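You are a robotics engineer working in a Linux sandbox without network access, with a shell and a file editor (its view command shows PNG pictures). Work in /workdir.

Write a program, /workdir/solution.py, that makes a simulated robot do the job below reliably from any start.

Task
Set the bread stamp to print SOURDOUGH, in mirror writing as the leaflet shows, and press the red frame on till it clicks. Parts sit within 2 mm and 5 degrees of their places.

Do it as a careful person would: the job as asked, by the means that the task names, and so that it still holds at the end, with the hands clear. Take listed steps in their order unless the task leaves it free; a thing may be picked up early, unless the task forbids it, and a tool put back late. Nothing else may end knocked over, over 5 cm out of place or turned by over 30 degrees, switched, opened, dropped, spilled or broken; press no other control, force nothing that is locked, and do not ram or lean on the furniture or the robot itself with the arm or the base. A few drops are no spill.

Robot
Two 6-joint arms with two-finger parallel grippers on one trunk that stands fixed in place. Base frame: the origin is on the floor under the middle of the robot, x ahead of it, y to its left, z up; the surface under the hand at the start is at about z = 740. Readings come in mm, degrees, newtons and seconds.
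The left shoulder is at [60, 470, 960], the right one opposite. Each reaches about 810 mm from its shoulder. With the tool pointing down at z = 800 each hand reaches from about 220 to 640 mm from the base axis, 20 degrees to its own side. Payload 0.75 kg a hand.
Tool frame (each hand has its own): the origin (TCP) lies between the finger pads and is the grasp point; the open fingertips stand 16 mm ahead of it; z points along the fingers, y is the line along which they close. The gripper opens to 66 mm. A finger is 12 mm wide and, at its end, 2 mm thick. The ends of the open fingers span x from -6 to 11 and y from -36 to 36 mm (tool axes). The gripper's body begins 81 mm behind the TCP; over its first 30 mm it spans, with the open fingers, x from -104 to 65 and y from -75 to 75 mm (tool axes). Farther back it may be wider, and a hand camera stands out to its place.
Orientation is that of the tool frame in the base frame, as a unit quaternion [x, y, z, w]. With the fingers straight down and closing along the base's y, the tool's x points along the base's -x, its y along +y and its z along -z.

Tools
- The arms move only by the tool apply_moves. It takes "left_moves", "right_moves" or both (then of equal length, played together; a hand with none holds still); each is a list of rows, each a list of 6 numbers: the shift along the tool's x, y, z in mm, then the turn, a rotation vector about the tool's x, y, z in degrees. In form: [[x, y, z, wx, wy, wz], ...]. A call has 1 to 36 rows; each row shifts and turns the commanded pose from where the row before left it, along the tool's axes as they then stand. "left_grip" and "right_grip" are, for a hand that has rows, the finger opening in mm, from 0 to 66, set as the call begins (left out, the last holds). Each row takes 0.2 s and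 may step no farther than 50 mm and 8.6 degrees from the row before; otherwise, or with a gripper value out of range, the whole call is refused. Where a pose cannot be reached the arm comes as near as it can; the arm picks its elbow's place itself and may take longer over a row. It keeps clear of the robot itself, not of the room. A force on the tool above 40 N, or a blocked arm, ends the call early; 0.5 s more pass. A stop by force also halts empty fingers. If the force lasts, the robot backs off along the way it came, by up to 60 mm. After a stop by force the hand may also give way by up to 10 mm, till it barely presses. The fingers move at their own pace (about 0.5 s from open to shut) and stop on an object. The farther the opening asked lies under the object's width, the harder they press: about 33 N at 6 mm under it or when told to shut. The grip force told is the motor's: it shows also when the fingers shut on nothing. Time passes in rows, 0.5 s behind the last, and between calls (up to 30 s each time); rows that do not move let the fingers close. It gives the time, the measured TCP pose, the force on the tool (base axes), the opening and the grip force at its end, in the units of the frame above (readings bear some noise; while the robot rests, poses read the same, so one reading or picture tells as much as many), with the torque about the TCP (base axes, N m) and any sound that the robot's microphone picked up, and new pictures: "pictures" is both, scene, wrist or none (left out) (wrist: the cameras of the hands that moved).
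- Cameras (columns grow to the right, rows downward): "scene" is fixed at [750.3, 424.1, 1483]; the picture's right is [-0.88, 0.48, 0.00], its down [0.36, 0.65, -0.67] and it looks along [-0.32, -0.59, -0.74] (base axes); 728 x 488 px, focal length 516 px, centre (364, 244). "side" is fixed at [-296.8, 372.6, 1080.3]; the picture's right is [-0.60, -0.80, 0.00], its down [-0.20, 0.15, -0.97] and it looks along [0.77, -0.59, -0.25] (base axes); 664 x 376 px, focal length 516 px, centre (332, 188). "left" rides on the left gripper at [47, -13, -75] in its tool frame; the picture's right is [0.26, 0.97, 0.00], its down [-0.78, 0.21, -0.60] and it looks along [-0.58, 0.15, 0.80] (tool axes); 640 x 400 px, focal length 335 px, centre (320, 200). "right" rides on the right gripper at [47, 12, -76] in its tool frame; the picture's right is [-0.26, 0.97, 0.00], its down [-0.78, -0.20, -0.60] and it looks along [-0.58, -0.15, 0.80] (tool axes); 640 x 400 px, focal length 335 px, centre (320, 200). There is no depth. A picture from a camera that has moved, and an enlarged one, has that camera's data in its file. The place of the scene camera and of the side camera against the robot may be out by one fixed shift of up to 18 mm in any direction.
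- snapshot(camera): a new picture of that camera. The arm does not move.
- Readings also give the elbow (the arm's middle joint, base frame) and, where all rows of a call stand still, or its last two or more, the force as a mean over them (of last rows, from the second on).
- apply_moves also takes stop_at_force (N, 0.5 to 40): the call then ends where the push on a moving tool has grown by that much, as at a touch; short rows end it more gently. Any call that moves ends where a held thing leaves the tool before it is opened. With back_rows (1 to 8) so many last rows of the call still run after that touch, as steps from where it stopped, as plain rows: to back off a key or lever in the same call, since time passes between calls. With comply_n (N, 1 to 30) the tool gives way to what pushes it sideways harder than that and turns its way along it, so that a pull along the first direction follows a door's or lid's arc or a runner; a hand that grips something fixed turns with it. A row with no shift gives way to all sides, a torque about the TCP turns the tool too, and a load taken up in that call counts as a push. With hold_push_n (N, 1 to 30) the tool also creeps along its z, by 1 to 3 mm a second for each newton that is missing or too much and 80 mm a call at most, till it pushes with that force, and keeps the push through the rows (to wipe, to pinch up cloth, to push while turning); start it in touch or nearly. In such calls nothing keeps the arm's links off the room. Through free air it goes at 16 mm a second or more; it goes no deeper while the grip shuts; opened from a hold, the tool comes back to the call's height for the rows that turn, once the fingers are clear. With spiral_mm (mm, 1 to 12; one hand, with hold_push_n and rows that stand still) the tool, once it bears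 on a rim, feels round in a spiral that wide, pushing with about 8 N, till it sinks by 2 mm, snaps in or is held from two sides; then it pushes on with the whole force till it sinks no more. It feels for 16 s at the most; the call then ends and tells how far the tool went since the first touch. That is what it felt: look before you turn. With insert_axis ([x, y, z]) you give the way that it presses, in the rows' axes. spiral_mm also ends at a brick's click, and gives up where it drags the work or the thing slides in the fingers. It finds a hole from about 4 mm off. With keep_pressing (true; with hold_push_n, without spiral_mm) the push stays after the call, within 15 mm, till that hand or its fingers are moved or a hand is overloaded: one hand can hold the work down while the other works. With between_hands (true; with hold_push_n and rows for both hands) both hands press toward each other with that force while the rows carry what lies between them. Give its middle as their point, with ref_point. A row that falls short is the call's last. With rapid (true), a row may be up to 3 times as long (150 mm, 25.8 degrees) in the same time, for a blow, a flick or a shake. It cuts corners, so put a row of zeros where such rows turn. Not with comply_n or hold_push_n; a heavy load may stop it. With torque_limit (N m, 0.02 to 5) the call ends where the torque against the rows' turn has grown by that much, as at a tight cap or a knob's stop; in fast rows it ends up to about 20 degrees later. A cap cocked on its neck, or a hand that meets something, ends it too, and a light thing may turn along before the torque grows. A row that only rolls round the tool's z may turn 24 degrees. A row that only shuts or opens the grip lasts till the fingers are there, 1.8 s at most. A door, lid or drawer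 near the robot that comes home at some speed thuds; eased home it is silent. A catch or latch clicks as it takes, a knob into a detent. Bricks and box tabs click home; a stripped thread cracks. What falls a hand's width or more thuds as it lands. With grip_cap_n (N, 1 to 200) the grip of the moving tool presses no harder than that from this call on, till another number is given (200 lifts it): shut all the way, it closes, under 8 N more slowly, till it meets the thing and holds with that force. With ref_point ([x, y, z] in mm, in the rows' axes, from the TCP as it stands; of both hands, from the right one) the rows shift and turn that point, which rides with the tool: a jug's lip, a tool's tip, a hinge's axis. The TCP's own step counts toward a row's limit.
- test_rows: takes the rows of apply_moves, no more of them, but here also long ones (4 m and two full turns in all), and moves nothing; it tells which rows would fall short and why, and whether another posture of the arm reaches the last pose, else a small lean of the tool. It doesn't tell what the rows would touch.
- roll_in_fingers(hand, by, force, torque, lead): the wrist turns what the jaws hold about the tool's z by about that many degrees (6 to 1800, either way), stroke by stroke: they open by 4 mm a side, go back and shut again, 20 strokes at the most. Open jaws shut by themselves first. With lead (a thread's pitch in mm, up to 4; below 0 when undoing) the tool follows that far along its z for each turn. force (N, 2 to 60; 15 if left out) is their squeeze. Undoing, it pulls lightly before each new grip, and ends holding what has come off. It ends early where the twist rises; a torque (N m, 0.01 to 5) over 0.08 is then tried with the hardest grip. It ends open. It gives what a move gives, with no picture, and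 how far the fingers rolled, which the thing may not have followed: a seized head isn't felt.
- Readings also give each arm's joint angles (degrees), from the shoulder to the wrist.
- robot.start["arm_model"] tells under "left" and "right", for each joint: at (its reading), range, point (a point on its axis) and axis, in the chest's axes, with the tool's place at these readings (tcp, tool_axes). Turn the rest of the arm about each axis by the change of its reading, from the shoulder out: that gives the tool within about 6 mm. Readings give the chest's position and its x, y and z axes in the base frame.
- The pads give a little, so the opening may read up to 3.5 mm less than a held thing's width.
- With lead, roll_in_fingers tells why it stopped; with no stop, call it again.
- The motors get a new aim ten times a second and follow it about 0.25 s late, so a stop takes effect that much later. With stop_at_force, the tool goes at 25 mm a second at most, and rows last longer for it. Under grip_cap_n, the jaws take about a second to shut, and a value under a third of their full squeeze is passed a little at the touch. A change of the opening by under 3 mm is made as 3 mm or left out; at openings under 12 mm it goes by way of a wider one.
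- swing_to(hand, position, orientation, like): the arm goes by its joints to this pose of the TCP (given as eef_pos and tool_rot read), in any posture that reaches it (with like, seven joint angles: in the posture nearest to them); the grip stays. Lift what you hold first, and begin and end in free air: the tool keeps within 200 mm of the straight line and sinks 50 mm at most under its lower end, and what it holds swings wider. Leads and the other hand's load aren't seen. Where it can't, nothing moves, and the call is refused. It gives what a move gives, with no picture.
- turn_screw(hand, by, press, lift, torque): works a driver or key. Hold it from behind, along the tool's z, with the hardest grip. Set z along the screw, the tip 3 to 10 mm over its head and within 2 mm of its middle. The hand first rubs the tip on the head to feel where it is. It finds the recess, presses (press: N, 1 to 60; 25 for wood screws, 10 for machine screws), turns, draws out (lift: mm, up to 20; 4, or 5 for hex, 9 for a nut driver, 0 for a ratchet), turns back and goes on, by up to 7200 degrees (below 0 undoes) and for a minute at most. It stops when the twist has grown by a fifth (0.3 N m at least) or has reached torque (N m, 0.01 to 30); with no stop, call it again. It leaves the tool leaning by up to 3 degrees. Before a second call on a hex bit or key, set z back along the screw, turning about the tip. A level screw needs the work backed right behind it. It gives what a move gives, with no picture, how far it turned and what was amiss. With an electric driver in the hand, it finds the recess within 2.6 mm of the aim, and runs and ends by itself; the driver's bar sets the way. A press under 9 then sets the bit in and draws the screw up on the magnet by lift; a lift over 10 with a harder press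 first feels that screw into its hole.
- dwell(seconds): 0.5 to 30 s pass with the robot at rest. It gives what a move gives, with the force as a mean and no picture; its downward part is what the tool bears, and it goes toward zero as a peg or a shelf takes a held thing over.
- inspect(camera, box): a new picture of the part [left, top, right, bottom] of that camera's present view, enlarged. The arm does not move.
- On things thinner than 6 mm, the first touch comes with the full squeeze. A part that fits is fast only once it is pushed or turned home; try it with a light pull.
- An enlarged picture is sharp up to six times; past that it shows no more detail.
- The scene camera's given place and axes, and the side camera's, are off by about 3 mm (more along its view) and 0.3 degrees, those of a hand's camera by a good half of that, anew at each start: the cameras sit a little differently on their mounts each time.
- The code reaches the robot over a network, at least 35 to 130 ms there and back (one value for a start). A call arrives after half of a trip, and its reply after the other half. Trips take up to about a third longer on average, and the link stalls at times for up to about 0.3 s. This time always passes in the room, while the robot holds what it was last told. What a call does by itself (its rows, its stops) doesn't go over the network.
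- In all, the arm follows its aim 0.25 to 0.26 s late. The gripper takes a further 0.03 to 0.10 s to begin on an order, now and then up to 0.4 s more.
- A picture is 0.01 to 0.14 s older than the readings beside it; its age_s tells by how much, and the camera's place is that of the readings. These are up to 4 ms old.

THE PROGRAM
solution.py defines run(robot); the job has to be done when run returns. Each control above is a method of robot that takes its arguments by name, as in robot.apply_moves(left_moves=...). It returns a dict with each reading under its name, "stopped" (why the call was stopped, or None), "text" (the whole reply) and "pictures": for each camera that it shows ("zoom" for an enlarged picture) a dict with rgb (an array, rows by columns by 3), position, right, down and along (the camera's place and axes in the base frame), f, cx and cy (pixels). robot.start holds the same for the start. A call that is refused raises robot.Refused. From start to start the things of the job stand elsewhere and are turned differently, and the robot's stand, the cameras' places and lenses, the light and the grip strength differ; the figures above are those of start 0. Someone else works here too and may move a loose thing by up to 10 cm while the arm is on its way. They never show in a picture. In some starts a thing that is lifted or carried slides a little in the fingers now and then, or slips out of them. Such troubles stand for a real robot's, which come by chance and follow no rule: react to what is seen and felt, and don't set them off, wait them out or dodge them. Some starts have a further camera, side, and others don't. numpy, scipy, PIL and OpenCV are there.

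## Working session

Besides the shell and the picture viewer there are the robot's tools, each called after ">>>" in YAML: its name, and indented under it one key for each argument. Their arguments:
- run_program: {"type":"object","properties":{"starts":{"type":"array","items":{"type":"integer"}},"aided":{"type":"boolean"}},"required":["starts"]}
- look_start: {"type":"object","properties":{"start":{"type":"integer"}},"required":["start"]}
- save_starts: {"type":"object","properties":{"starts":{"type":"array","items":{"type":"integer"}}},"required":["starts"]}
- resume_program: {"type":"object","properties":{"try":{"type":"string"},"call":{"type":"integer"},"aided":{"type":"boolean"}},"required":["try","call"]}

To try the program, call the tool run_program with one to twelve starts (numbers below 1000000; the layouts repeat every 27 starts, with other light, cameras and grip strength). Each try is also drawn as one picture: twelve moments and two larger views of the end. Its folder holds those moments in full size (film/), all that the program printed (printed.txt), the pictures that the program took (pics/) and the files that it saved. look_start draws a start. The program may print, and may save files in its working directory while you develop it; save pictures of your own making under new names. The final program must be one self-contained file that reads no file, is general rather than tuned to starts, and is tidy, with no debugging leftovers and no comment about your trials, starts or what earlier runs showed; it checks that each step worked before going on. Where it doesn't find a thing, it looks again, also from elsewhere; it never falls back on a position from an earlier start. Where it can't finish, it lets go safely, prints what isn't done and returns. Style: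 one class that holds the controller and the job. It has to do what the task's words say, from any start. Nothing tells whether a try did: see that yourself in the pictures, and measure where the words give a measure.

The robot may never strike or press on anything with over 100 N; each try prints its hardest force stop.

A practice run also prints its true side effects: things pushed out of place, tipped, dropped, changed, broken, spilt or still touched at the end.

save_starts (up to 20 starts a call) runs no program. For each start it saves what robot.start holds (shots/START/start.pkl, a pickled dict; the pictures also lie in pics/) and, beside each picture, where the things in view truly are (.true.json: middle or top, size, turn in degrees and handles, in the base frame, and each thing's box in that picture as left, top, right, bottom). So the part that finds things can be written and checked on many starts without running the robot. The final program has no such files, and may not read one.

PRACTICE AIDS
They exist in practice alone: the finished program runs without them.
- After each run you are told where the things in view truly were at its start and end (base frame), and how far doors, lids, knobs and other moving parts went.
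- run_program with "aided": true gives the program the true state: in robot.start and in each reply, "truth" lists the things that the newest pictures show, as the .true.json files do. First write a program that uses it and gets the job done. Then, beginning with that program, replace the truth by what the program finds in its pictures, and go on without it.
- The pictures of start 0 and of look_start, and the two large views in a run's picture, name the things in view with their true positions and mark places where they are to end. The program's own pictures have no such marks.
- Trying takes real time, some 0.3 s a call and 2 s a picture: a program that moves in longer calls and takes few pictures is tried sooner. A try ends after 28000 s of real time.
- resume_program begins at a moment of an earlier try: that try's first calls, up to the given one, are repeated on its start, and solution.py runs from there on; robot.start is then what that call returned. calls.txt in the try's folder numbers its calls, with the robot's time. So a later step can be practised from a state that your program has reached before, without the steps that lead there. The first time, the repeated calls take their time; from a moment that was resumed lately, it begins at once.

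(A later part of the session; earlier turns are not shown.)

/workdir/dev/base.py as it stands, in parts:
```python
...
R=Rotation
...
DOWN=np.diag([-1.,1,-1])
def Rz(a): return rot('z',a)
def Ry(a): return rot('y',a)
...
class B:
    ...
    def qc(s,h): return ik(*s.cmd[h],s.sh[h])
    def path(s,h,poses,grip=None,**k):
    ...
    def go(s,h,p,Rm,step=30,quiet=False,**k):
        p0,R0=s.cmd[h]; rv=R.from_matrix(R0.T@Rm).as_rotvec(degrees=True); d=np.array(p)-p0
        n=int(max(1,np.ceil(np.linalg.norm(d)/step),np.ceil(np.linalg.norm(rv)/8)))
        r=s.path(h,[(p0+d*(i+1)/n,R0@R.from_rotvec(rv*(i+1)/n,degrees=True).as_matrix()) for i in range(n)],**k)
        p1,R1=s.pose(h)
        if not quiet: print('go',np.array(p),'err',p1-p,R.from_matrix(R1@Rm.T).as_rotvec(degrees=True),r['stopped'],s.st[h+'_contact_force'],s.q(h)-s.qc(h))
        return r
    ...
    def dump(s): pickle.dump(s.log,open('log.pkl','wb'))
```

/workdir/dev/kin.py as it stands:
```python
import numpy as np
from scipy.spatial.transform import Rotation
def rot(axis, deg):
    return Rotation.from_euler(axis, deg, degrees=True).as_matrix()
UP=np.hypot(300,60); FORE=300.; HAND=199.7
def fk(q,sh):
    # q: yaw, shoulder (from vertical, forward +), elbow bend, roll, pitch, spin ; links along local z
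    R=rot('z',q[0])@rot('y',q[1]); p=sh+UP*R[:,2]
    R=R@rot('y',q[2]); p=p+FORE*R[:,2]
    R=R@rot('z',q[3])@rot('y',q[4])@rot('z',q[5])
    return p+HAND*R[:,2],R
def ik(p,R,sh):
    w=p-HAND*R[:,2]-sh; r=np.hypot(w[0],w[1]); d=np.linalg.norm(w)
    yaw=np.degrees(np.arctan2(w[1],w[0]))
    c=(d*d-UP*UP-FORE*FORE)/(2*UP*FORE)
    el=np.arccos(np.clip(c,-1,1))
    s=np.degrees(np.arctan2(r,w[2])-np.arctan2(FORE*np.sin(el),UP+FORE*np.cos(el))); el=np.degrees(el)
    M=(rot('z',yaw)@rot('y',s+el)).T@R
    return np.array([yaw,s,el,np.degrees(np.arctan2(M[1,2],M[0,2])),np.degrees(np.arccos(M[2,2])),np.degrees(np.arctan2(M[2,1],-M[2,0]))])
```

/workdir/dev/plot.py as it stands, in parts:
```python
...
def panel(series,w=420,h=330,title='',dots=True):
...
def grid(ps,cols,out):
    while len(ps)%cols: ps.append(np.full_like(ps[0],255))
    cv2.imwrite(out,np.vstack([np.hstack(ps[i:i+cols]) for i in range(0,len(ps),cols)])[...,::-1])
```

```bash
mkdir -p /workdir/src; cd /workdir; cat > src/a_geom.py <<'E'
import itertools

import cv2
import numpy as np
from scipy import ndimage
from scipy.spatial import ConvexHull
from scipy.spatial.transform import Rotation


# ---------------------------------------------------------------- poses (4 x 4, mm and degrees)

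def shift(x=0.0, y=0.0, z=0.0):
    pose = np.eye(4)
    pose[:3, 3] = x, y, z
    return pose


def turn(x=0.0, y=0.0, z=0.0):
    """The turn by a rotation vector."""
    pose = np.eye(4)
    pose[:3, :3] = Rotation.from_rotvec([x, y, z], degrees=True).as_matrix()
    return pose


def inv(pose):
    return np.linalg.inv(pose)


def carry(pose, points):
    return np.asarray(points, float) @ pose[:3, :3].T + pose[:3, 3]


def twist(pose):
    """Shift and rotation vector of a pose, as six numbers."""
    return np.r_[pose[:3, 3], Rotation.from_matrix(pose[:3, :3]).as_rotvec(degrees=True)]


def untwist(six):
    return shift(*six[:3]) @ turn(*six[3:])


def heading(pose):
    return np.degrees(np.arctan2(pose[1, 0], pose[0, 0]))


def lean(pose):
    return np.degrees(np.arccos(np.clip(pose[2, 2], -1, 1)))


def wrap(angle, period=360.0):
    return (angle + period / 2) % period - period / 2


def norm(vectors):
    return np.linalg.norm(vectors, axis=-1)


def box(x, y, z):
    """Corners of the box with these (low, high) extents."""
    return np.array(list(itertools.product(x, y, z)), float)


def planes(corners):
    """Face planes of the convex solid round some corners."""
    return np.unique(ConvexHull(corners).equations.round(6), axis=0)


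def hidden(points, eye, solid, margin=0.0):
    """Which points a convex solid, grown by a margin, hides from the eye."""
    near = points @ solid[:, :3].T + solid[:, 3] - margin
    far = solid[:, :3] @ eye + solid[:, 3] - margin
    cut = near / np.where(np.abs(near - far) < 1e-9, 1e-9, near - far)
    enter = np.where((near > 0) & (far <= 0), cut, 0.0).max(axis=1)
    leave = np.where((near <= 0) & (far > 0), cut, 1.0).min(axis=1)
    return (enter < leave) & ~((near > 0) & (far > 0)).any(axis=1)

E
cat > dev/vis0.py <<'E'
exec(open('/workdir/src/a_geom.py').read())
import pickle
np.set_printoptions(precision=2,suppress=True,linewidth=200)
def project(view, points):
    d = np.asarray(points, float) - view['position']
    depth = np.maximum(d @ view['along'], 1.0)
    return np.stack([view['cx'] + view['f'] * (d @ view['right']) / depth,
                     view['cy'] + view['f'] * (d @ view['down']) / depth], -1)
def sample(rgb, uv):
    uv=uv.astype(np.float32)-0.5
    return cv2.remap(rgb,uv[...,0],uv[...,1],cv2.INTER_LINEAR,borderMode=cv2.BORDER_REPLICATE)
E
python3 - <<'E'
exec(open('dev/vis0.py').read())
from scipy.optimize import least_squares
# rectify glyph tops from hand-picked shoulder corners (montage coordinates, scale 0.75)
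pts={'d0':((0,0),[(193,73),(319,93),(313,104),(168,204)]),}
d='runs/009_start3/'
truth={'s':(361,-274,-150),'u':(321,-174,-25),'r':(370,-87,-77),'d':(553,-443,-24),'g':(365,-398,-142),'h':(428,-151,-65),'e':(532,-335,-98),'y':(377,-155,-85)}
ims=[]
for f,n in (('s0','s'),('d0','d'),('e0','e'),('r0','r'),('u0','y'),('g0','g'),('h1','h'),('u1','u')):
    p=pickle.load(open(d+f+'.pkl','rb'))[0]; t=truth[n]
    T=shift(t[0],t[1],740)@turn(z=t[2])
    g=np.stack(np.meshgrid(np.arange(-16,16,.07),np.arange(16,-16,-.07)),-1); P=np.concatenate([g,np.full(g.shape[:2]+(1,),23.5)],-1)
    ims.append(sample(p['rgb'],project(p,carry(T,P))))
cv2.imwrite('/tmp/a.png',np.vstack([np.hstack(ims[:4]),np.hstack(ims[4:])])[...,::-1])
E
```

```text
(no output)
```

View /tmp/a.png

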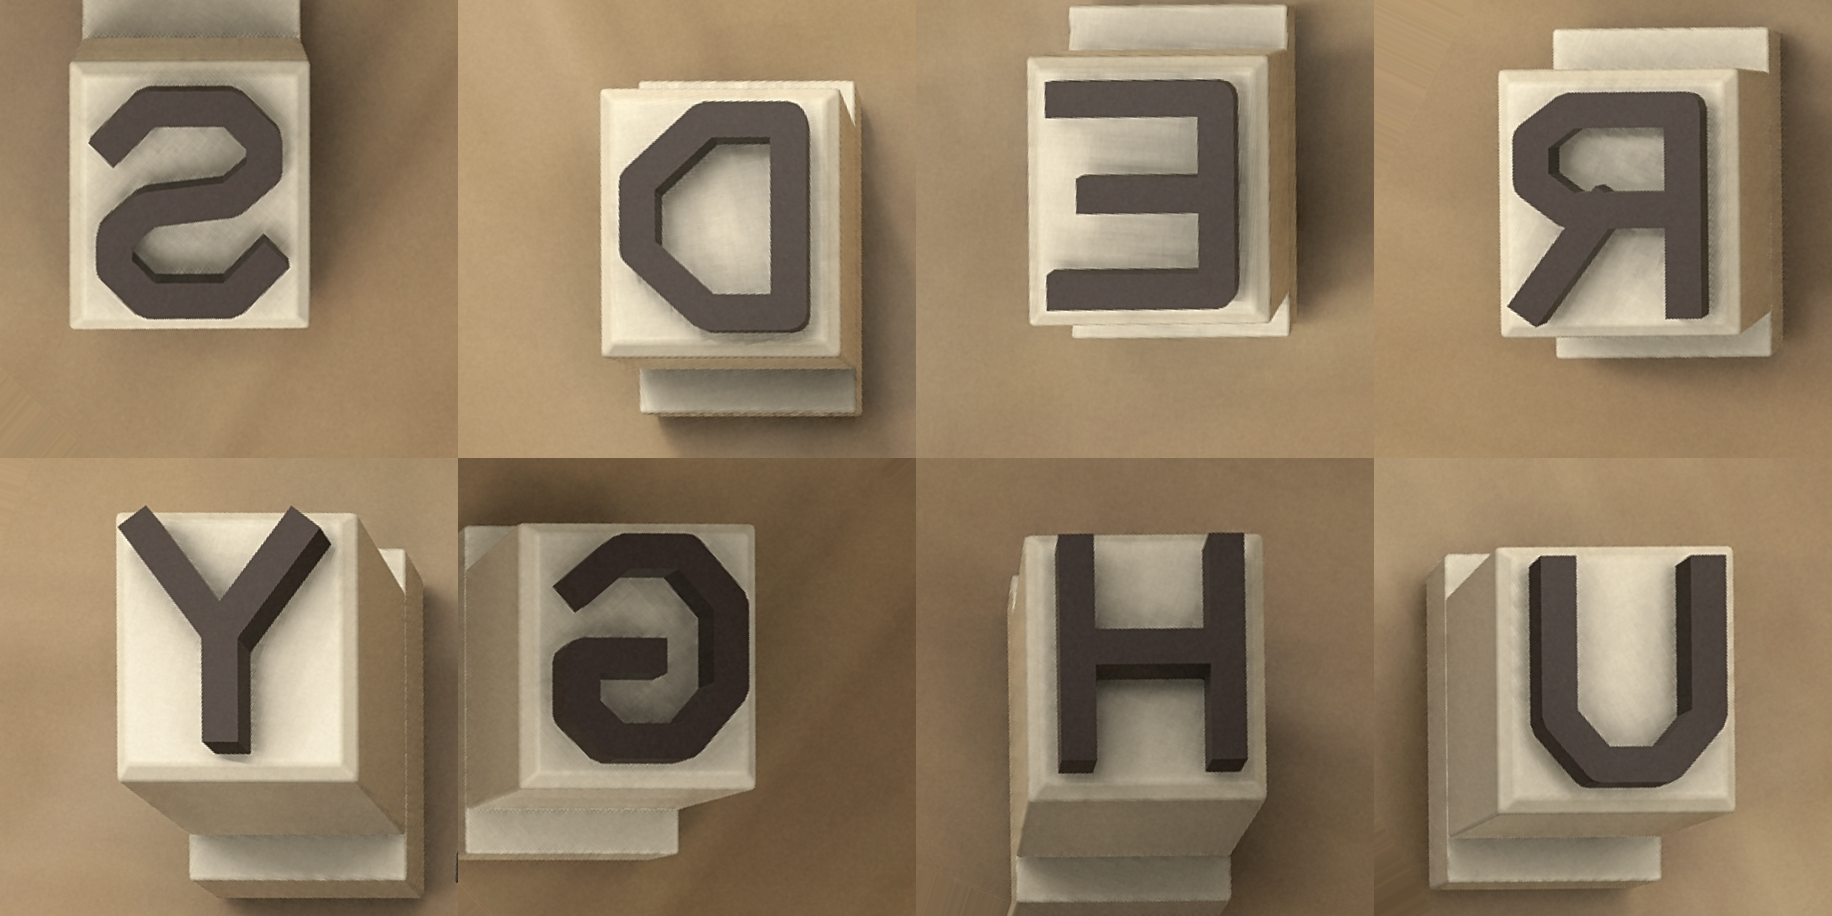

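```bash
cd /workdir; cat > src/b_parts.py <<'E'

# ---------------------------------------------------------------- the parts (mm)

WORD = "SOURDOUGH"
TABLE_Z = 740.0

# A letter: origin under the middle of its foot, y toward the top of the glyph.
FOOT = (8.5, 13.0, 7.5)             # half length, half width, height
BODY = (8.5, 9.5, 23.5)
BEVEL = 0.8
GLYPH_TOP = 26.5
STROKE = 2.4
GLYPHS = {                          # middle lines of the mirrored strokes
    "S": [[(-5.1, 4.2), (-2.6, 6.6), (2.6, 6.6), (5.1, 4.2), (5.1, 2.2), (2.6, 0.3), (-2.6, -0.3), (-5.1, -2.2),
           (-5.1, -4.2), (-2.6, -6.6), (2.6, -6.6), (5.1, -4.2)]],
    "O": [[(2.0, 6.6), (5.1, 3.3), (5.1, -3.3), (2.0, -6.6), (-2.0, -6.6), (-5.1, -3.3), (-5.1, 3.3), (-2.0, 6.6),
           (2.0, 6.6)]],
    "U": [[(5.1, 6.6), (5.1, -3.3), (2.0, -6.6), (-2.0, -6.6), (-5.1, -3.3), (-5.1, 6.6)]],
    "R": [[(5.1, -6.6), (5.1, 6.6), (-2.6, 6.6), (-5.1, 4.6), (-5.1, 1.8), (-2.6, -0.2), (5.1, -0.2)],
          [(-0.5, -0.2), (-5.1, -6.6)]],
    "D": [[(5.1, 6.6), (-1.0, 6.6), (-5.1, 2.6), (-5.1, -2.6), (-1.0, -6.6), (5.1, -6.6), (5.1, 6.6)]],
    "G": [[(-5.1, 4.0), (-2.0, 6.6), (2.0, 6.6), (5.1, 3.3), (5.1, -3.3), (2.0, -6.6), (-2.6, -6.6), (-5.1, -4.0),
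           (-5.1, -0.6), (-0.5, -0.6)]],
    "H": [[(5.1, 6.6), (5.1, -6.6)], [(-5.1, 6.6), (-5.1, -6.6)], [(-5.1, 0.0), (5.1, 0.0)]],
    "E": [[(-5.1, 6.6), (5.1, 6.6), (5.1, -6.6), (-5.1, -6.6)], [(5.1, 0.0), (-3.0, 0.0)]],
    "Y": [[(5.1, 6.6), (0.0, 0.0), (-5.1, 6.6)], [(0.0, 0.0), (0.0, -6.6)]],
}
SYMMETRIC = "SOH"                   # the same after half a turn

# The stamp block: origin in the middle of its top face, x toward the word's first letter.
BLOCK = (115.0, 27.0, 30.0)
BLOCK_CORNER = 9.0
PITCH = 20.6
MOUTH = (9.7, 14.2)                 # half sizes of a pocket at the top of its chamfer
CHAMFER = 1.0
POCKET_DEPTH = 7.5
PIN = (102.0, 3.0, 6.0)             # place along x, radius, height

# The frame: origin in the middle of its underside.
FRAME = (113.5, 22.0, 10.0)
FRAME_CORNER = 7.0
WINDOW = (92.0, 10.0)
HOLE = 3.2

E
cat > src/c_edges.py <<'E'

# ---------------------------------------------------------------- edges that the parts show

# An edge sample is a row: its middle (3), half its run (3), a way across it (3), and the change
# of colour expected along that way.
ANY, DARKER, MOSTLY_DARKER, LESS_RED = range(4)
UP = np.array([0.0, 0.0, 1.0])


def edge(start, end, across, kind, piece=4.0):
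    start, end = np.array(start, float), np.array(end, float)
    count = max(1, round(norm(end - start) / piece))
    run = (end - start) / count
    rows = np.empty((count, 10))
    rows[:, :3] = start + (np.arange(count)[:, None] + 0.5) * run
    rows[:, 3:] = np.r_[0.4 * run, across, kind]
    return rows


def rim(half_x, half_y, corner=0.0, trim=0.0):
    """The sides of a level, rounded rectangle, each as (start, end, outward normal)."""
    sides = []
    for quarter in range(4):
        long, wide = (half_x, half_y) if quarter % 2 == 0 else (half_y, half_x)
        spin = turn(z=90 * quarter)[:3, :3]
        ends = [(long, -wide + corner + trim, 0), (long, wide - corner - trim, 0)]
        sides.append((spin @ ends[0], spin @ ends[1], spin[:, 0]))
        for angle in np.radians([15, 45, 75]) if corner else ():
            out = np.array([np.cos(angle), np.sin(angle), 0])
            middle = np.array([long - corner, wide - corner, 0]) + corner * out
            along = 0.15 * corner * np.cross(UP, out)
            sides.append((spin @ (middle - along), spin @ (middle + along), spin @ out))
    return sides


def ring(centre, radius, kind, inward=False):
    rows = []
    for angle in np.radians(np.arange(0, 360, 45)):
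        out = np.array([np.cos(angle), np.sin(angle), 0])
        rows.append(np.r_[centre + radius * out, 0.15 * radius * np.cross(UP, out), -out if inward else out, kind])
    return np.array(rows)


def glyph_mask(letter, scale, half=10.0):
    """The glyph as a picture, with rows along y and columns along x."""
    size = round(2 * half * scale)
    mask = np.zeros((size, size), np.uint8)

    def fixed(points):
        return np.round(((np.array(points) + half) * scale - 0.5) * 16).astype(np.int32)

    radius = STROKE / 2 - 0.5 / scale
    for line in map(np.array, GLYPHS[letter]):
        is_open = (line[0] != line[-1]).any()
        for k, (start, end) in enumerate(zip(line, line[1:])):
            along = (end - start) / norm(end - start) * radius
            side = np.array([-along[1], along[0]])
            cv2.circle(mask, tuple(map(int, fixed(end))), round(radius * scale * 16), 1, -1, shift=4)
            start = start - along * (is_open and k == 0)
            end = end + along * (is_open and k == len(line) - 2)
            cv2.fillConvexPoly(mask, fixed([start + side, end + side, end - side, start - side]), 1, shift=4)
    return mask


def glyph_outline(letter, scale=40):
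    """Signed distance from the glyph, with points on its outline and their outward normals."""
    mask = glyph_mask(letter, scale)
    field = ndimage.distance_transform_edt(1 - mask) - ndimage.distance_transform_edt(mask)
    field = ndimage.gaussian_filter(field / scale, 3)
    slope = np.stack(np.gradient(field)[::-1], -1) * scale
    pixels = np.vstack([c[::scale, 0] for c in cv2.findContours(mask, cv2.RETR_LIST, cv2.CHAIN_APPROX_NONE)[0]])
    normals = slope[pixels[:, 1], pixels[:, 0]]
    straight = norm(normals) > 0.97
    normals = normals[straight] / norm(normals[straight])[:, None]
    points = (pixels[straight] + 0.5) / scale - 10 - normals * field[pixels[straight, 1], pixels[straight, 0], None]
    return field, points, normals


OUTLINES = {letter: glyph_outline(letter) for letter in GLYPHS}
FOOT_BOX = box((-FOOT[0], FOOT[0]), (-FOOT[1], FOOT[1]), (0, FOOT[2]))
BODY_BOX = box((-BODY[0], BODY[0]), (-BODY[1], BODY[1]), (0, BODY[2] - BEVEL))
GLYPH_BOX = box((-6.3, 6.3), (-7.8, 7.8), (0, GLYPH_TOP))
LETTER_SOLIDS = [planes(FOOT_BOX), planes(BODY_BOX)]


def on_glyph(letter, points, eye, heights, margin):
    """Which lines of sight through the points meet the glyph at any of these heights."""
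    field = OUTLINES[letter][0]
    meets = np.zeros(len(points), bool)
    for z in heights:
        xy = points[:, :2] + (eye[:2] - points[:, :2]) * ((z - points[:, 2]) / (eye[2] - points[:, 2]))[:, None]
        cell = np.clip(((xy + 10) * len(field) / 20).astype(int), 0, len(field) - 1)
        meets |= field[cell[:, 1], cell[:, 0]] < margin
    return meets


def letter_edges(letter, eye):
    """The edges of a letter (of a blank one for None) that can be seen from the eye."""
    rows = []
    shoulder = BODY[2] - BEVEL
    for start, end, out in rim(*BODY[:2], trim=1.0):
        rows.append(edge(start + UP * shoulder, end + UP * shoulder, out, ANY, 2.5))
    for start, end, out in rim(*FOOT[:2], trim=0.5):
        if out @ (eye - start) > 0 or eye[2] < 0:
            rows.append(edge(start, end, out, ANY, 2.5))
        if abs(out[1]) > 0.5:
            rows.append(edge(start + UP * FOOT[2], end + UP * FOOT[2], out, ANY, 2.5))
    for sx, sy in itertools.product((-1, 1), repeat=2):
        rows.append(edge((sx * BODY[0], sy * BODY[1], FOOT[2]), (sx * BODY[0], sy * BODY[1], shoulder), UP, ANY, 2.5))
        rows.append(edge((sx * FOOT[0], sy * FOOT[1], 0), (sx * FOOT[0], sy * FOOT[1], FOOT[2]), UP, ANY, 2.5))
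        rows.append(edge((sx * FOOT[0], sy * BODY[1], FOOT[2]), (sx * FOOT[0], sy * FOOT[1], FOOT[2]), UP, ANY))
    rows = np.vstack(rows)
    for solid in LETTER_SOLIDS:
        rows = rows[~hidden(rows[:, :3], eye, solid, -0.05)]
    if letter is None or eye[2] < GLYPH_TOP + 15:
        return rows
    levels = np.linspace(BODY[2], GLYPH_TOP, 7)
    rows = rows[~on_glyph(letter, rows[:, :3], eye, levels, 0.4)]
    _, points, normals = OUTLINES[letter]
    facing = ((eye[:2] - points) * normals).sum(1) > 0
    middle = np.c_[points, np.where(facing, BODY[2], GLYPH_TOP)]
    across = np.c_[-normals, np.zeros(len(points))]
    glyph = np.c_[middle, 0.3 * np.cross(UP, across), across, np.full(len(points), DARKER)]
    return np.vstack([rows, glyph[~on_glyph(letter, middle - 0.4 * across, eye, levels, 0.2)]])


def pocket_x(index):
    return (len(WORD) // 2 - index) * PITCH


def block_parts():
    """The block's edges that always show, and those that show only from the side they face."""
    always, sided = [], []
    for start, end, out in rim(*BLOCK[:2], BLOCK_CORNER):
        always.append(edge(start, end, out, ANY, 6))
        sided.append(edge(start - UP * BLOCK[2], end - UP * BLOCK[2], out, ANY, 12))
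    for index in range(len(WORD)):
        centre = np.array([pocket_x(index), 0, 0])
        for start, end, out in rim(*MOUTH, trim=1.0):
            always.append(edge(centre + start, centre + end, -out, MOSTLY_DARKER, 6))
    for side in (-1, 1):
        always.append(ring(np.array([side * PIN[0], 0, PIN[2]]), PIN[1] - 1.0, MOSTLY_DARKER))
    return np.vstack(always), np.vstack(sided)


def pocket_walls():
    """Upper and lower edges of the pockets' walls; 'across' is the way that a wall faces."""
    upper, lower = [], []
    for index in range(len(WORD)):
        centre = np.array([pocket_x(index), 0, 0])
        for start, end, out in rim(MOUTH[0] - CHAMFER, MOUTH[1] - CHAMFER, trim=1.0):
            upper.append(edge(centre + start - UP * CHAMFER, centre + end - UP * CHAMFER, -out, DARKER, 6))
            lower.append(edge(centre + start - UP * POCKET_DEPTH, centre + end - UP * POCKET_DEPTH, -out, DARKER, 6))
    return np.vstack(upper), np.vstack(lower)


BLOCK_TOP, BLOCK_BASE = block_parts()
WALL_TOP, WALL_BASE = pocket_walls()


def facing_part(rows, eye):
    """How squarely the face under each edge looks at the eye."""
    sight = eye - rows[:, :3]
    return (sight * rows[:, 6:9]).sum(1) / norm(sight)


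def block_edges(eye):
    upper, lower = WALL_TOP.copy(), WALL_BASE.copy()
    faces = facing_part(upper, eye)
    upper[faces < 0.04, 9] = ANY
    at_rim = lower[:, :3] + (eye - lower[:, :3]) * ((POCKET_DEPTH - CHAMFER) / (eye[2] + POCKET_DEPTH))
    inside = ((np.abs(at_rim[:, 0] - np.round(lower[:, 0] / PITCH) * PITCH) < MOUTH[0] - CHAMFER)
              & (np.abs(at_rim[:, 1]) < MOUTH[1] - CHAMFER))
    lower[:, 6:9] *= -1
    return np.vstack([BLOCK_TOP, BLOCK_BASE[facing_part(BLOCK_BASE, eye) > 0.05], upper[faces > -0.45],
                      lower[inside & (faces > 0.06)]])


def frame_parts():
    top = [edge(start + UP * FRAME[2], end + UP * FRAME[2], out, LESS_RED, 6)
           for start, end, out in rim(*FRAME[:2], FRAME_CORNER)]
    top += [edge(start + UP * FRAME[2], end + UP * FRAME[2], -out, LESS_RED, 5)
            for start, end, out in rim(*WINDOW, trim=0.5)]
    holes = [ring(np.array([side * PIN[0], 0, FRAME[2]]), HOLE, DARKER, inward=True) for side in (-1, 1)]
    return np.vstack(top), np.vstack(holes)


FRAME_TOP, FRAME_HOLES = frame_parts()


def frame_edges(eye):
    top = FRAME_TOP.copy()
    faces = facing_part(top, eye) > 0.04
    base = top[faces]
    base[:, 2] = 0
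    top[faces, 9] = MOSTLY_DARKER
    at_top = base[:, :3] + (eye - base[:, :3]) * (FRAME[2] / eye[2])
    in_window = (np.abs(base[:, :2]) < np.add(WINDOW, 0.1)).all(1)
    return np.vstack([top, FRAME_HOLES, base[~in_window | (np.abs(at_top[:, :2]) < WINDOW).all(1)]])

E
cat > src/d_fit.py <<'E'

# ---------------------------------------------------------------- fitting a part to pictures

def project(view, points):
    """Pixels and depths of base-frame points."""
    offset = np.asarray(points, float) - view["position"]
    depth = np.maximum(offset @ view["along"], 1.0)
    pixels = np.stack([offset @ view["right"], offset @ view["down"]], -1) * (view["f"] / depth[..., None])
    return pixels + (view["cx"], view["cy"]), depth


def in_picture(view, pixels, border=0.0):
    size = np.array(view["rgb"].shape[1::-1])
    return ((pixels > border) & (pixels < size - border)).all(-1)


def colours_at(image, pixels):
    pixels = (pixels - 0.5).astype(np.float32)
    return cv2.remap(image, pixels[..., 0], pixels[..., 1], cv2.INTER_LINEAR, borderMode=cv2.BORDER_REPLICATE)


def edge_candidates(view, pose, rows, pivot, reach, blockers):
    """Search a picture across each edge sample. Gives the samples that can be seen, how a change of
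    the pose moves them, and the offsets (mm) and strengths of the best colour steps near each."""
    points = carry(pose, rows[:, :3])
    pixels, depth = project(view, points)
    seen = in_picture(view, pixels, 4) & (depth > 20)
    for solid, margin in itertools.chain(view["fingers"], blockers):
        seen &= ~hidden(points, view["position"], solid, margin)
    run = project(view, points + rows[:, 3:6] @ pose[:3, :3].T)[0] - pixels
    seen &= norm(run) > 0.2 * norm(rows[:, 3:6]) * view["f"] / depth
    if seen.sum() < 6:
        return None
    rows, points, pixels, depth, run = rows[seen], points[seen], pixels[seen], depth[seen], run[seen]
    normal = run[:, ::-1] * (1, -1) / norm(run)[:, None]
    across = project(view, points + 0.1 * rows[:, 6:9] @ pose[:3, :3].T)[0] - pixels
    normal *= np.where((normal * across).sum(1) < 0, -1, 1)[:, None]
    pixel_mm = depth / view["f"]
    stride = max(0.7, reach / np.median(pixel_mm) / 60)
    steps = np.arange(-(count := int(reach / np.median(pixel_mm) / stride) + 5), count + 1) * stride
    spots = pixels[:, None] + steps[:, None] * normal[:, None]
    image = view["rgb"].astype(np.float32)
    profile = np.mean([colours_at(image, spots + t * run[:, None]) for t in np.linspace(-1, 1, 7)], axis=0)
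    level = ndimage.gaussian_filter1d(profile.mean(2), 2.5, axis=1) + 25
    step = 4 * ndimage.gaussian_filter1d(profile, 1.3, axis=1, order=1)
    grey = step.mean(2)
    tint = step - grey[..., None] * profile / (profile.mean(2, keepdims=True) + 5)
    size = np.sqrt(grey ** 2 + 3 * (tint ** 2).sum(2))
    red = step[..., 0] - step[..., 1]
    kind = rows[:, 9, None]
    answer = np.select([kind == DARKER, kind == MOSTLY_DARKER, kind == LESS_RED],
                       [-grey, np.where(grey < 0, size, 0.3 * size), -red], size)
    left, middle, right = answer[:, :-2], answer[:, 1:-1], answer[:, 2:]
    peak = (middle > left) & (middle >= right) & (middle > 0) & in_picture(view, spots[:, 1:-1], 2)
    contrast = np.where(peak, middle / level[:, 1:-1], 0.0) ** 2
    strength = contrast / (contrast + np.where(kind == DARKER, 0.1, 0.06) ** 2)
    offset = steps[1:-1] + stride * 0.5 * (left - right) / np.minimum(left - 2 * middle + right, -1e-6)
    best = np.argsort(-contrast, axis=1)[:, :3 + int(reach)]
    pull = (normal @ [view["right"], view["down"]]
            - ((pixels - (view["cx"], view["cy"])) * normal).sum(1)[:, None] / view["f"] * view["along"])
    pull = pull @ pose[:3, :3]
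    motion = np.c_[pull, np.radians(np.cross(rows[:, :3] - pivot, pull))]
    return (rows, motion, np.take_along_axis(offset, best, 1) * pixel_mm[:, None],
            np.take_along_axis(strength, best, 1), pixel_mm)


def fit_part(views, edges, pose, pivot=(0, 0, 0), doubt=(8, 4), reaches=(4, 1.5, 0.8), blockers=()):
    """Move a part's pose till its edges lie on the pictures' edges.

    doubt is how far off the given pose may be (mm, degrees); reaches are the search widths of the
    rounds. Gives the pose, the share of the visible edge samples that were found, and those samples
    with how well each was found.
    """
    first, pivot = pose, np.array(pivot, float)
    prior = 1 / np.repeat(doubt, 3) ** 2
    chance = np.random.default_rng(0)
    for round_, reach in enumerate(reaches):
        found = [edge_candidates(view, pose, edges(carry(inv(pose), view["position"])), pivot, reach, blockers)
                 for view in views]
        found = [each for each in found if each is not None]
        if not found:
            return first, 0.0, np.zeros((0, 11))
        rows, motion, offset, strength, pixel_mm = (np.concatenate(part) for part in zip(*found))
        so_far = twist(inv(first @ shift(*pivot)) @ pose @ shift(*pivot))
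        sharp = np.maximum(0.8 * pixel_mm, 0.12)
        tries = np.zeros((40 if round_ == 0 else 8 if reach > 1 else 1, 6))
        tries[1:, :3] = chance.uniform(-0.8, 0.8, (len(tries) - 1, 3)) * reach * (1, 1, 0.3)
        tries[1:, 5] = chance.uniform(-0.5, 0.5, len(tries) - 1) * min(doubt[1], reach)
        for slack in np.geomspace(0.35 * reach, 0.1, 9):
            width = np.maximum(sharp, slack)
            miss = offset - (tries @ motion.T)[..., None]
            vote = strength * np.exp(-0.5 * (miss / width[:, None]) ** 2)
            share = vote / (vote.sum(2, keepdims=True) + 0.15) / (9 * width[:, None] ** 2)
            normal = (share.sum(2)[:, None] * motion.T) @ motion + np.diag(prior)
            wish = (share * miss).sum(2) @ motion - prior * (so_far + tries)
            tries += np.linalg.solve(normal, wish[..., None])[..., 0]
        miss = offset - (tries @ motion.T)[..., None]
        hits = (strength * np.exp(-0.5 * (miss / (sharp[:, None] + 0.05 * reach)) ** 2)).max(2)
        best = np.argmax(hits.sum(1) - 2 * ((so_far + tries) ** 2) @ prior)
        pose = pose @ shift(*pivot) @ untwist(tries[best]) @ shift(*-pivot)
    return pose, hits[best].mean(), np.c_[rows, hits[best]]

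E
cat > dev/lib.py <<'E'
import glob,pickle,sys,json,time,os
for f in sorted(glob.glob('/workdir/src/[a-g]_*.py')): exec(compile(open(f).read(),f,'exec'))
np.set_printoptions(precision=2,suppress=True,linewidth=200)
def draw(view,pose,rows,im=None,k=1):
    if im is None: im=cv2.resize(view['rgb'],None,fx=k,fy=k,interpolation=cv2.INTER_CUBIC)
    a=project(view,carry(pose,rows[:,:3]-rows[:,3:6]))[0]*k-.5;b=project(view,carry(pose,rows[:,:3]+rows[:,3:6]))[0]*k-.5
    for i,(p,q) in enumerate(zip(a,b)):
        if np.abs(p).max()>5000: continue
        h=rows[i,10] if rows.shape[1]>10 else 1
        cv2.line(im,tuple((p*16).astype(int).tolist()),tuple((q*16).astype(int).tolist()),(0,255,0) if h>0.4 else (255,0,255),1,cv2.LINE_AA,4)
    return im
def tile(ims,cols,out='/tmp/a.png',k=1):
    if k!=1: ims=[cv2.resize(i,None,fx=k,fy=k,interpolation=cv2.INTER_AREA) for i in ims]
    h=max(i.shape[0] for i in ims);w=max(i.shape[1] for i in ims); M=np.zeros((h*((len(ims)+cols-1)//cols),w*cols,3),np.uint8)
    for n,i in enumerate(ims):
        if i.ndim==2: i=np.dstack([i]*3)
        M[n//cols*h:n//cols*h+i.shape[0],n%cols*w:n%cols*w+i.shape[1]]=i
    cv2.imwrite(out,M[...,::-1])
def text(im,s,y=14):
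    cv2.putText(im,s,(3,y),0,.5,(0,0,0),3); cv2.putText(im,s,(3,y),0,.5,(255,255,0),1); return im
E
cat > dev/t1.py <<'E'
exec(open('/workdir/dev/lib.py').read())
d='runs/009_start3/'
truth={'s':(361,-274,-150),'u':(321,-174,-25),'r':(370,-87,-77),'d':(553,-443,-24),'g':(365,-398,-142),'h':(428,-151,-65),'e':(532,-335,-98),'y':(377,-155,-85)}
ims=[];keep=[]
for f in 's0 s1 d0 d1 e0 e1 r0 r1 u0 y1 g0 g1 h1 u1'.split():
    n='y' if f=='u0' else f[0]
    p=pickle.load(open(d+f+'.pkl','rb'))[0]; t=truth[n]; p['fingers']=[]
    T=shift(t[0],t[1],740)@turn(z=t[2]); t0=time.time()
    P,sc,rows=fit_part([p],lambda e:letter_edges(n.upper(),e),T,(0,0,22),reaches=(5,2,1,.5))
    print(f,round(sc,2),len(rows),P[:3,3]-T[:3,3],twist(P@inv(T))[3:],round(time.time()-t0,2)); ims.append(draw(p,P,rows)[:,100:560]); keep.append((n.upper(),p,P))
pickle.dump(keep,open('/tmp/keep.pkl','wb'))
tile(ims[:12],4)
E
python3 dev/t1.py
```

```text
s0 0.86 115 [ 3.68 -0.09 -0.23] [ 1.01 -0.5  -0.09] 0.05
s1 0.83 157 [ 1.74  0.74 -1.51] [0.67 0.45 0.24] 0.06
d0 0.81 139 [ 2.47  0.17 -1.05] [ 0.96 -0.55  0.15] 0.06
d1 0.76 150 [ 1.88  2.27 -2.04] [0.77 0.48 0.21] 0.06
e0 0.87 148 [ 2.8   0.   -0.39] [ 1.11 -0.64  0.38] 0.06
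e1 0.88 155 [ 1.55  1.47 -0.9 ] [0.84 0.45 0.76] 0.06
r0 0.84 132 [ 1.93  0.01 -0.79] [ 0.94 -0.22  0.46] 0.06
r1 0.87 124 [ 0.83  0.53 -0.52] [0.77 0.99 0.99] 0.05
u0 0.82 121 [ 3.6   0.73 -1.21] [ 0.77 -0.44  0.02] 0.06
y1 0.89 90 [ 1.05  0.64 -1.46] [0.33 1.09 0.52] 0.04
g0 0.83 154 [ 3.77 -0.29 -1.85] [ 0.52 -0.25  0.15] 0.06
g1 0.79 145 [ 2.18  0.93 -1.65] [-0.05  0.15  0.32] 0.06
h1 0.83 145 [ 1.64  0.84 -0.69] [0.55 0.66 0.73] 0.06
u1 0.79 148 [ 1.63  0.27 -1.15] [0.3  0.4  0.52] 0.07
```

View /tmp/a.png

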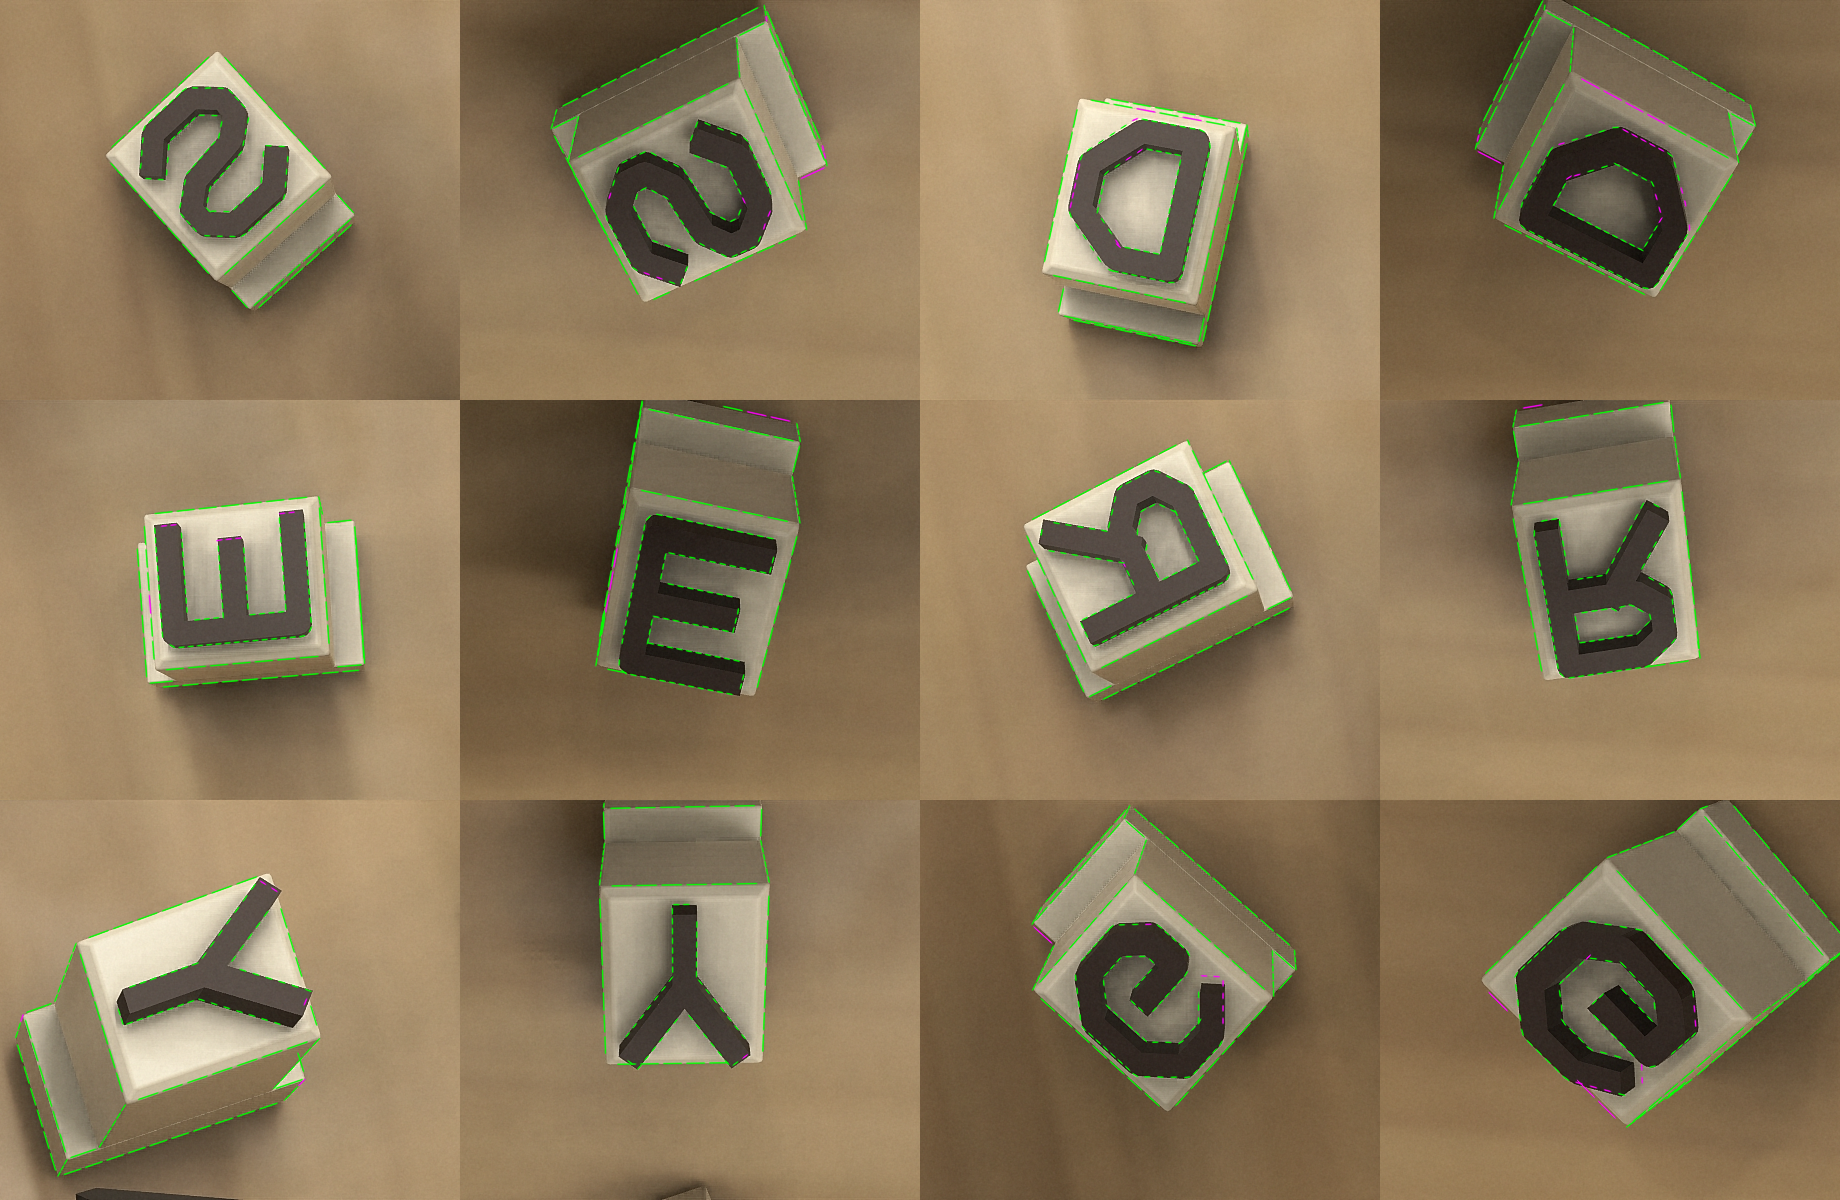

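```bash
cd /workdir; cat > dev/e3.py <<'E'
def run(robot):
    b=B(robot); h='right'; sh=b.sh[h]
    b.go('left',[250,300,1016],DOWN)
    Rt=Rz(-90)@DOWN@Ry(20); P=np.array([476,-120,850.])
    b.go(h,P+[0,0,50],Rt); b.go(h,P,Rt)
    D=np.array([.25,.8,.45,.15,.15,.15])
    def swing(q):
        p,Rm=fk(q,sh); t=b.st['t']; r=robot.swing_to(hand=h,position=p.tolist(),orientation=R.from_matrix(Rm).as_quat().tolist()); b.st.update(r); b.cmd[h]=(p,Rm)
        b.log.append((h,b.st['t'],b.qc(h),b.q(h)))
    def rows(q): b.path(h,[fk(q,sh)])
    def rows3(q): b.path(h,[fk(q,sh)]*3)
    def wig(q): b.path(h,[fk(q+[0,0,0,0,0,3],sh),fk(q,sh),fk(q,sh)])
    for name,f in (('rows3',rows3),('wig',wig),('swing',swing)):
        b.log=[]; q0=b.qc(h); off=0; t=b.st['t']
        for d,n in ((0.08,20),(-0.08,40),(0.08,20)):
            for i in range(n):
                off+=d; f(q0+off*np.array([1,1,-1,1,1,1]))
        print(name,b.st['t']-t); pickle.dump(b.log,open(name+'.pkl','wb'))
E
cat dev/kin.py dev/base.py dev/e3.py > solution.py
```

```text
(no output)
```

>>> run_program:
  starts: [0]

```text
start 0: the program ran to its end; ended at 271 s after 243 calls; force stops 0; side effects: none; picture: runs/010_start0/film.png
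truly, at the start (base frame, mm): bread stamp block middle [479.0, -119.0, 758.0], turned -93.0 degrees; letter s block middle [495.0, 133.0, 753.0], turned -174.0 degrees; letter o block middle [345.0, -208.0, 753.0], turned 108.0 degrees; letter u block middle [320.0, -19.0, 753.0], turned 71.0 degrees; letter r block middle [412.0, -144.0, 753.0], turned 164.0 degrees; letter d block middle [557.0, 60.0, 753.0], turned -113.0 degrees; letter o block middle [380.0, -54.0, 753.0], turned 1.0 degrees; letter u block middle [419.0, -296.0, 753.0], turned 148.0 degrees; letter g block middle [306.0, -257.0, 753.0], turned -142.0 degrees; letter h block middle [384.0, 194.0, 753.0], turned -45.0 degrees; stamp frame middle [599.0, -123.0, 745.0], turned -94.0 degrees; letter y block middle [327.0, -105.0, 753.0], turned -85.0 degrees; letter e block middle [482.0, -285.0, 753.0], turned -98.0 degrees; thermometer middle [362.0, 255.0, 748.0], turned -82.0 degrees; green mailer right inner wall middle [402.0, 353.0, 741.0], turned to 0.0 degrees (shut 90.0, open 0.0); salt box middle [537.0, 330.0, 748.0], turned -98.0 degrees
truly, at the end (base frame, mm): bread stamp block middle [479.0, -119.0, 758.0], turned -93.0 degrees; letter s block middle [495.0, 133.0, 753.0], turned -174.0 degrees; letter o block middle [345.0, -208.0, 753.0], turned 108.0 degrees; letter u block middle [320.0, -19.0, 753.0], turned 71.0 degrees; letter r block middle [412.0, -144.0, 753.0], turned 164.0 degrees; letter d block middle [557.0, 60.0, 753.0], turned -113.0 degrees; letter o block middle [380.0, -54.0, 753.0], turned 1.0 degrees; letter u block middle [419.0, -296.0, 753.0], turned 148.0 degrees; letter g block middle [306.0, -257.0, 753.0], turned -142.0 degrees; letter h block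 middle [384.0, 194.0, 753.0], turned -45.0 degrees; stamp frame middle [599.0, -123.0, 745.0], turned -94.0 degrees; letter y block middle [327.0, -105.0, 753.0], turned -85.0 degrees; letter e block middle [482.0, -285.0, 753.0], turned -98.0 degrees; thermometer middle [362.0, 255.0, 748.0], turned -82.0 degrees; green mailer right front ear middle [320.0, 426.0, 741.0], turned to -0.0 degrees (shut 90.0, open 0.0); green mailer right inner wall middle [402.0, 353.0, 741.0], turned to 0.0 degrees (shut 90.0, open 0.0)
truly, parts that move: green mailer right inner wall turns from 90 (shut) to 0 (open) degrees: 0 at the start, 0 to 0 on the way, 0 at the end; green mailer right front ear turns from 90 (shut) to 0 (open) degrees: -0 at the start, -0 to -0 on the way, -0 at the end; green mailer right wall top turns from 90 (shut) to 0 (open) degrees: 0 at the start, 0 to 0 on the way, 0 at the end
go [ 250  300 1016] err [-1.5 -2.   0.8] [-0.46 -0.23  0.11] None [3.5, -5.3, 1.5] [-0.41 -0.3   0.11 -0.19 -0.28 -0.5 ]
go [ 476. -120.  900.] err [-0.7 -3.3 -2. ] [-0.72  0.2   0.28] None [-9.3, -7.2, -1.3] [-0.11  0.01  0.21 -0.52  0.39 -0.12]
go [ 476. -120.  850.] err [ 1.8 -1.6  3.6] [-0.3  -0.29 -0.22] None [0.6, 0.9, 2.9] [-0.09 -0.31 -0.27 -0.62  0.38  0.52]
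rows3 98.7
wig 99.19999999999999
swing 66.6
```

```bash
cd /workdir; python3 - <<'E'
import sys; sys.path.insert(0,'dev')
from plot import *; import pickle
ps=[]
for s in ('rows3','wig','swing'):
    L=pickle.load(open(f'runs/010_start0/{s}.pkl','rb'))
    qc=np.array([l[2] for l in L]);q=np.array([l[3] for l in L]); i=np.arange(len(L))
    for j in range(6): ps.append(panel([(i,qc[:,j]-qc[0,j]),(i,q[:,j]-qc[0,j])],w=300,h=260,title=f'{s} joint {j}',dots=False))
grid(ps,6,'/tmp/a.png')
E
```

```text
(no output)
```

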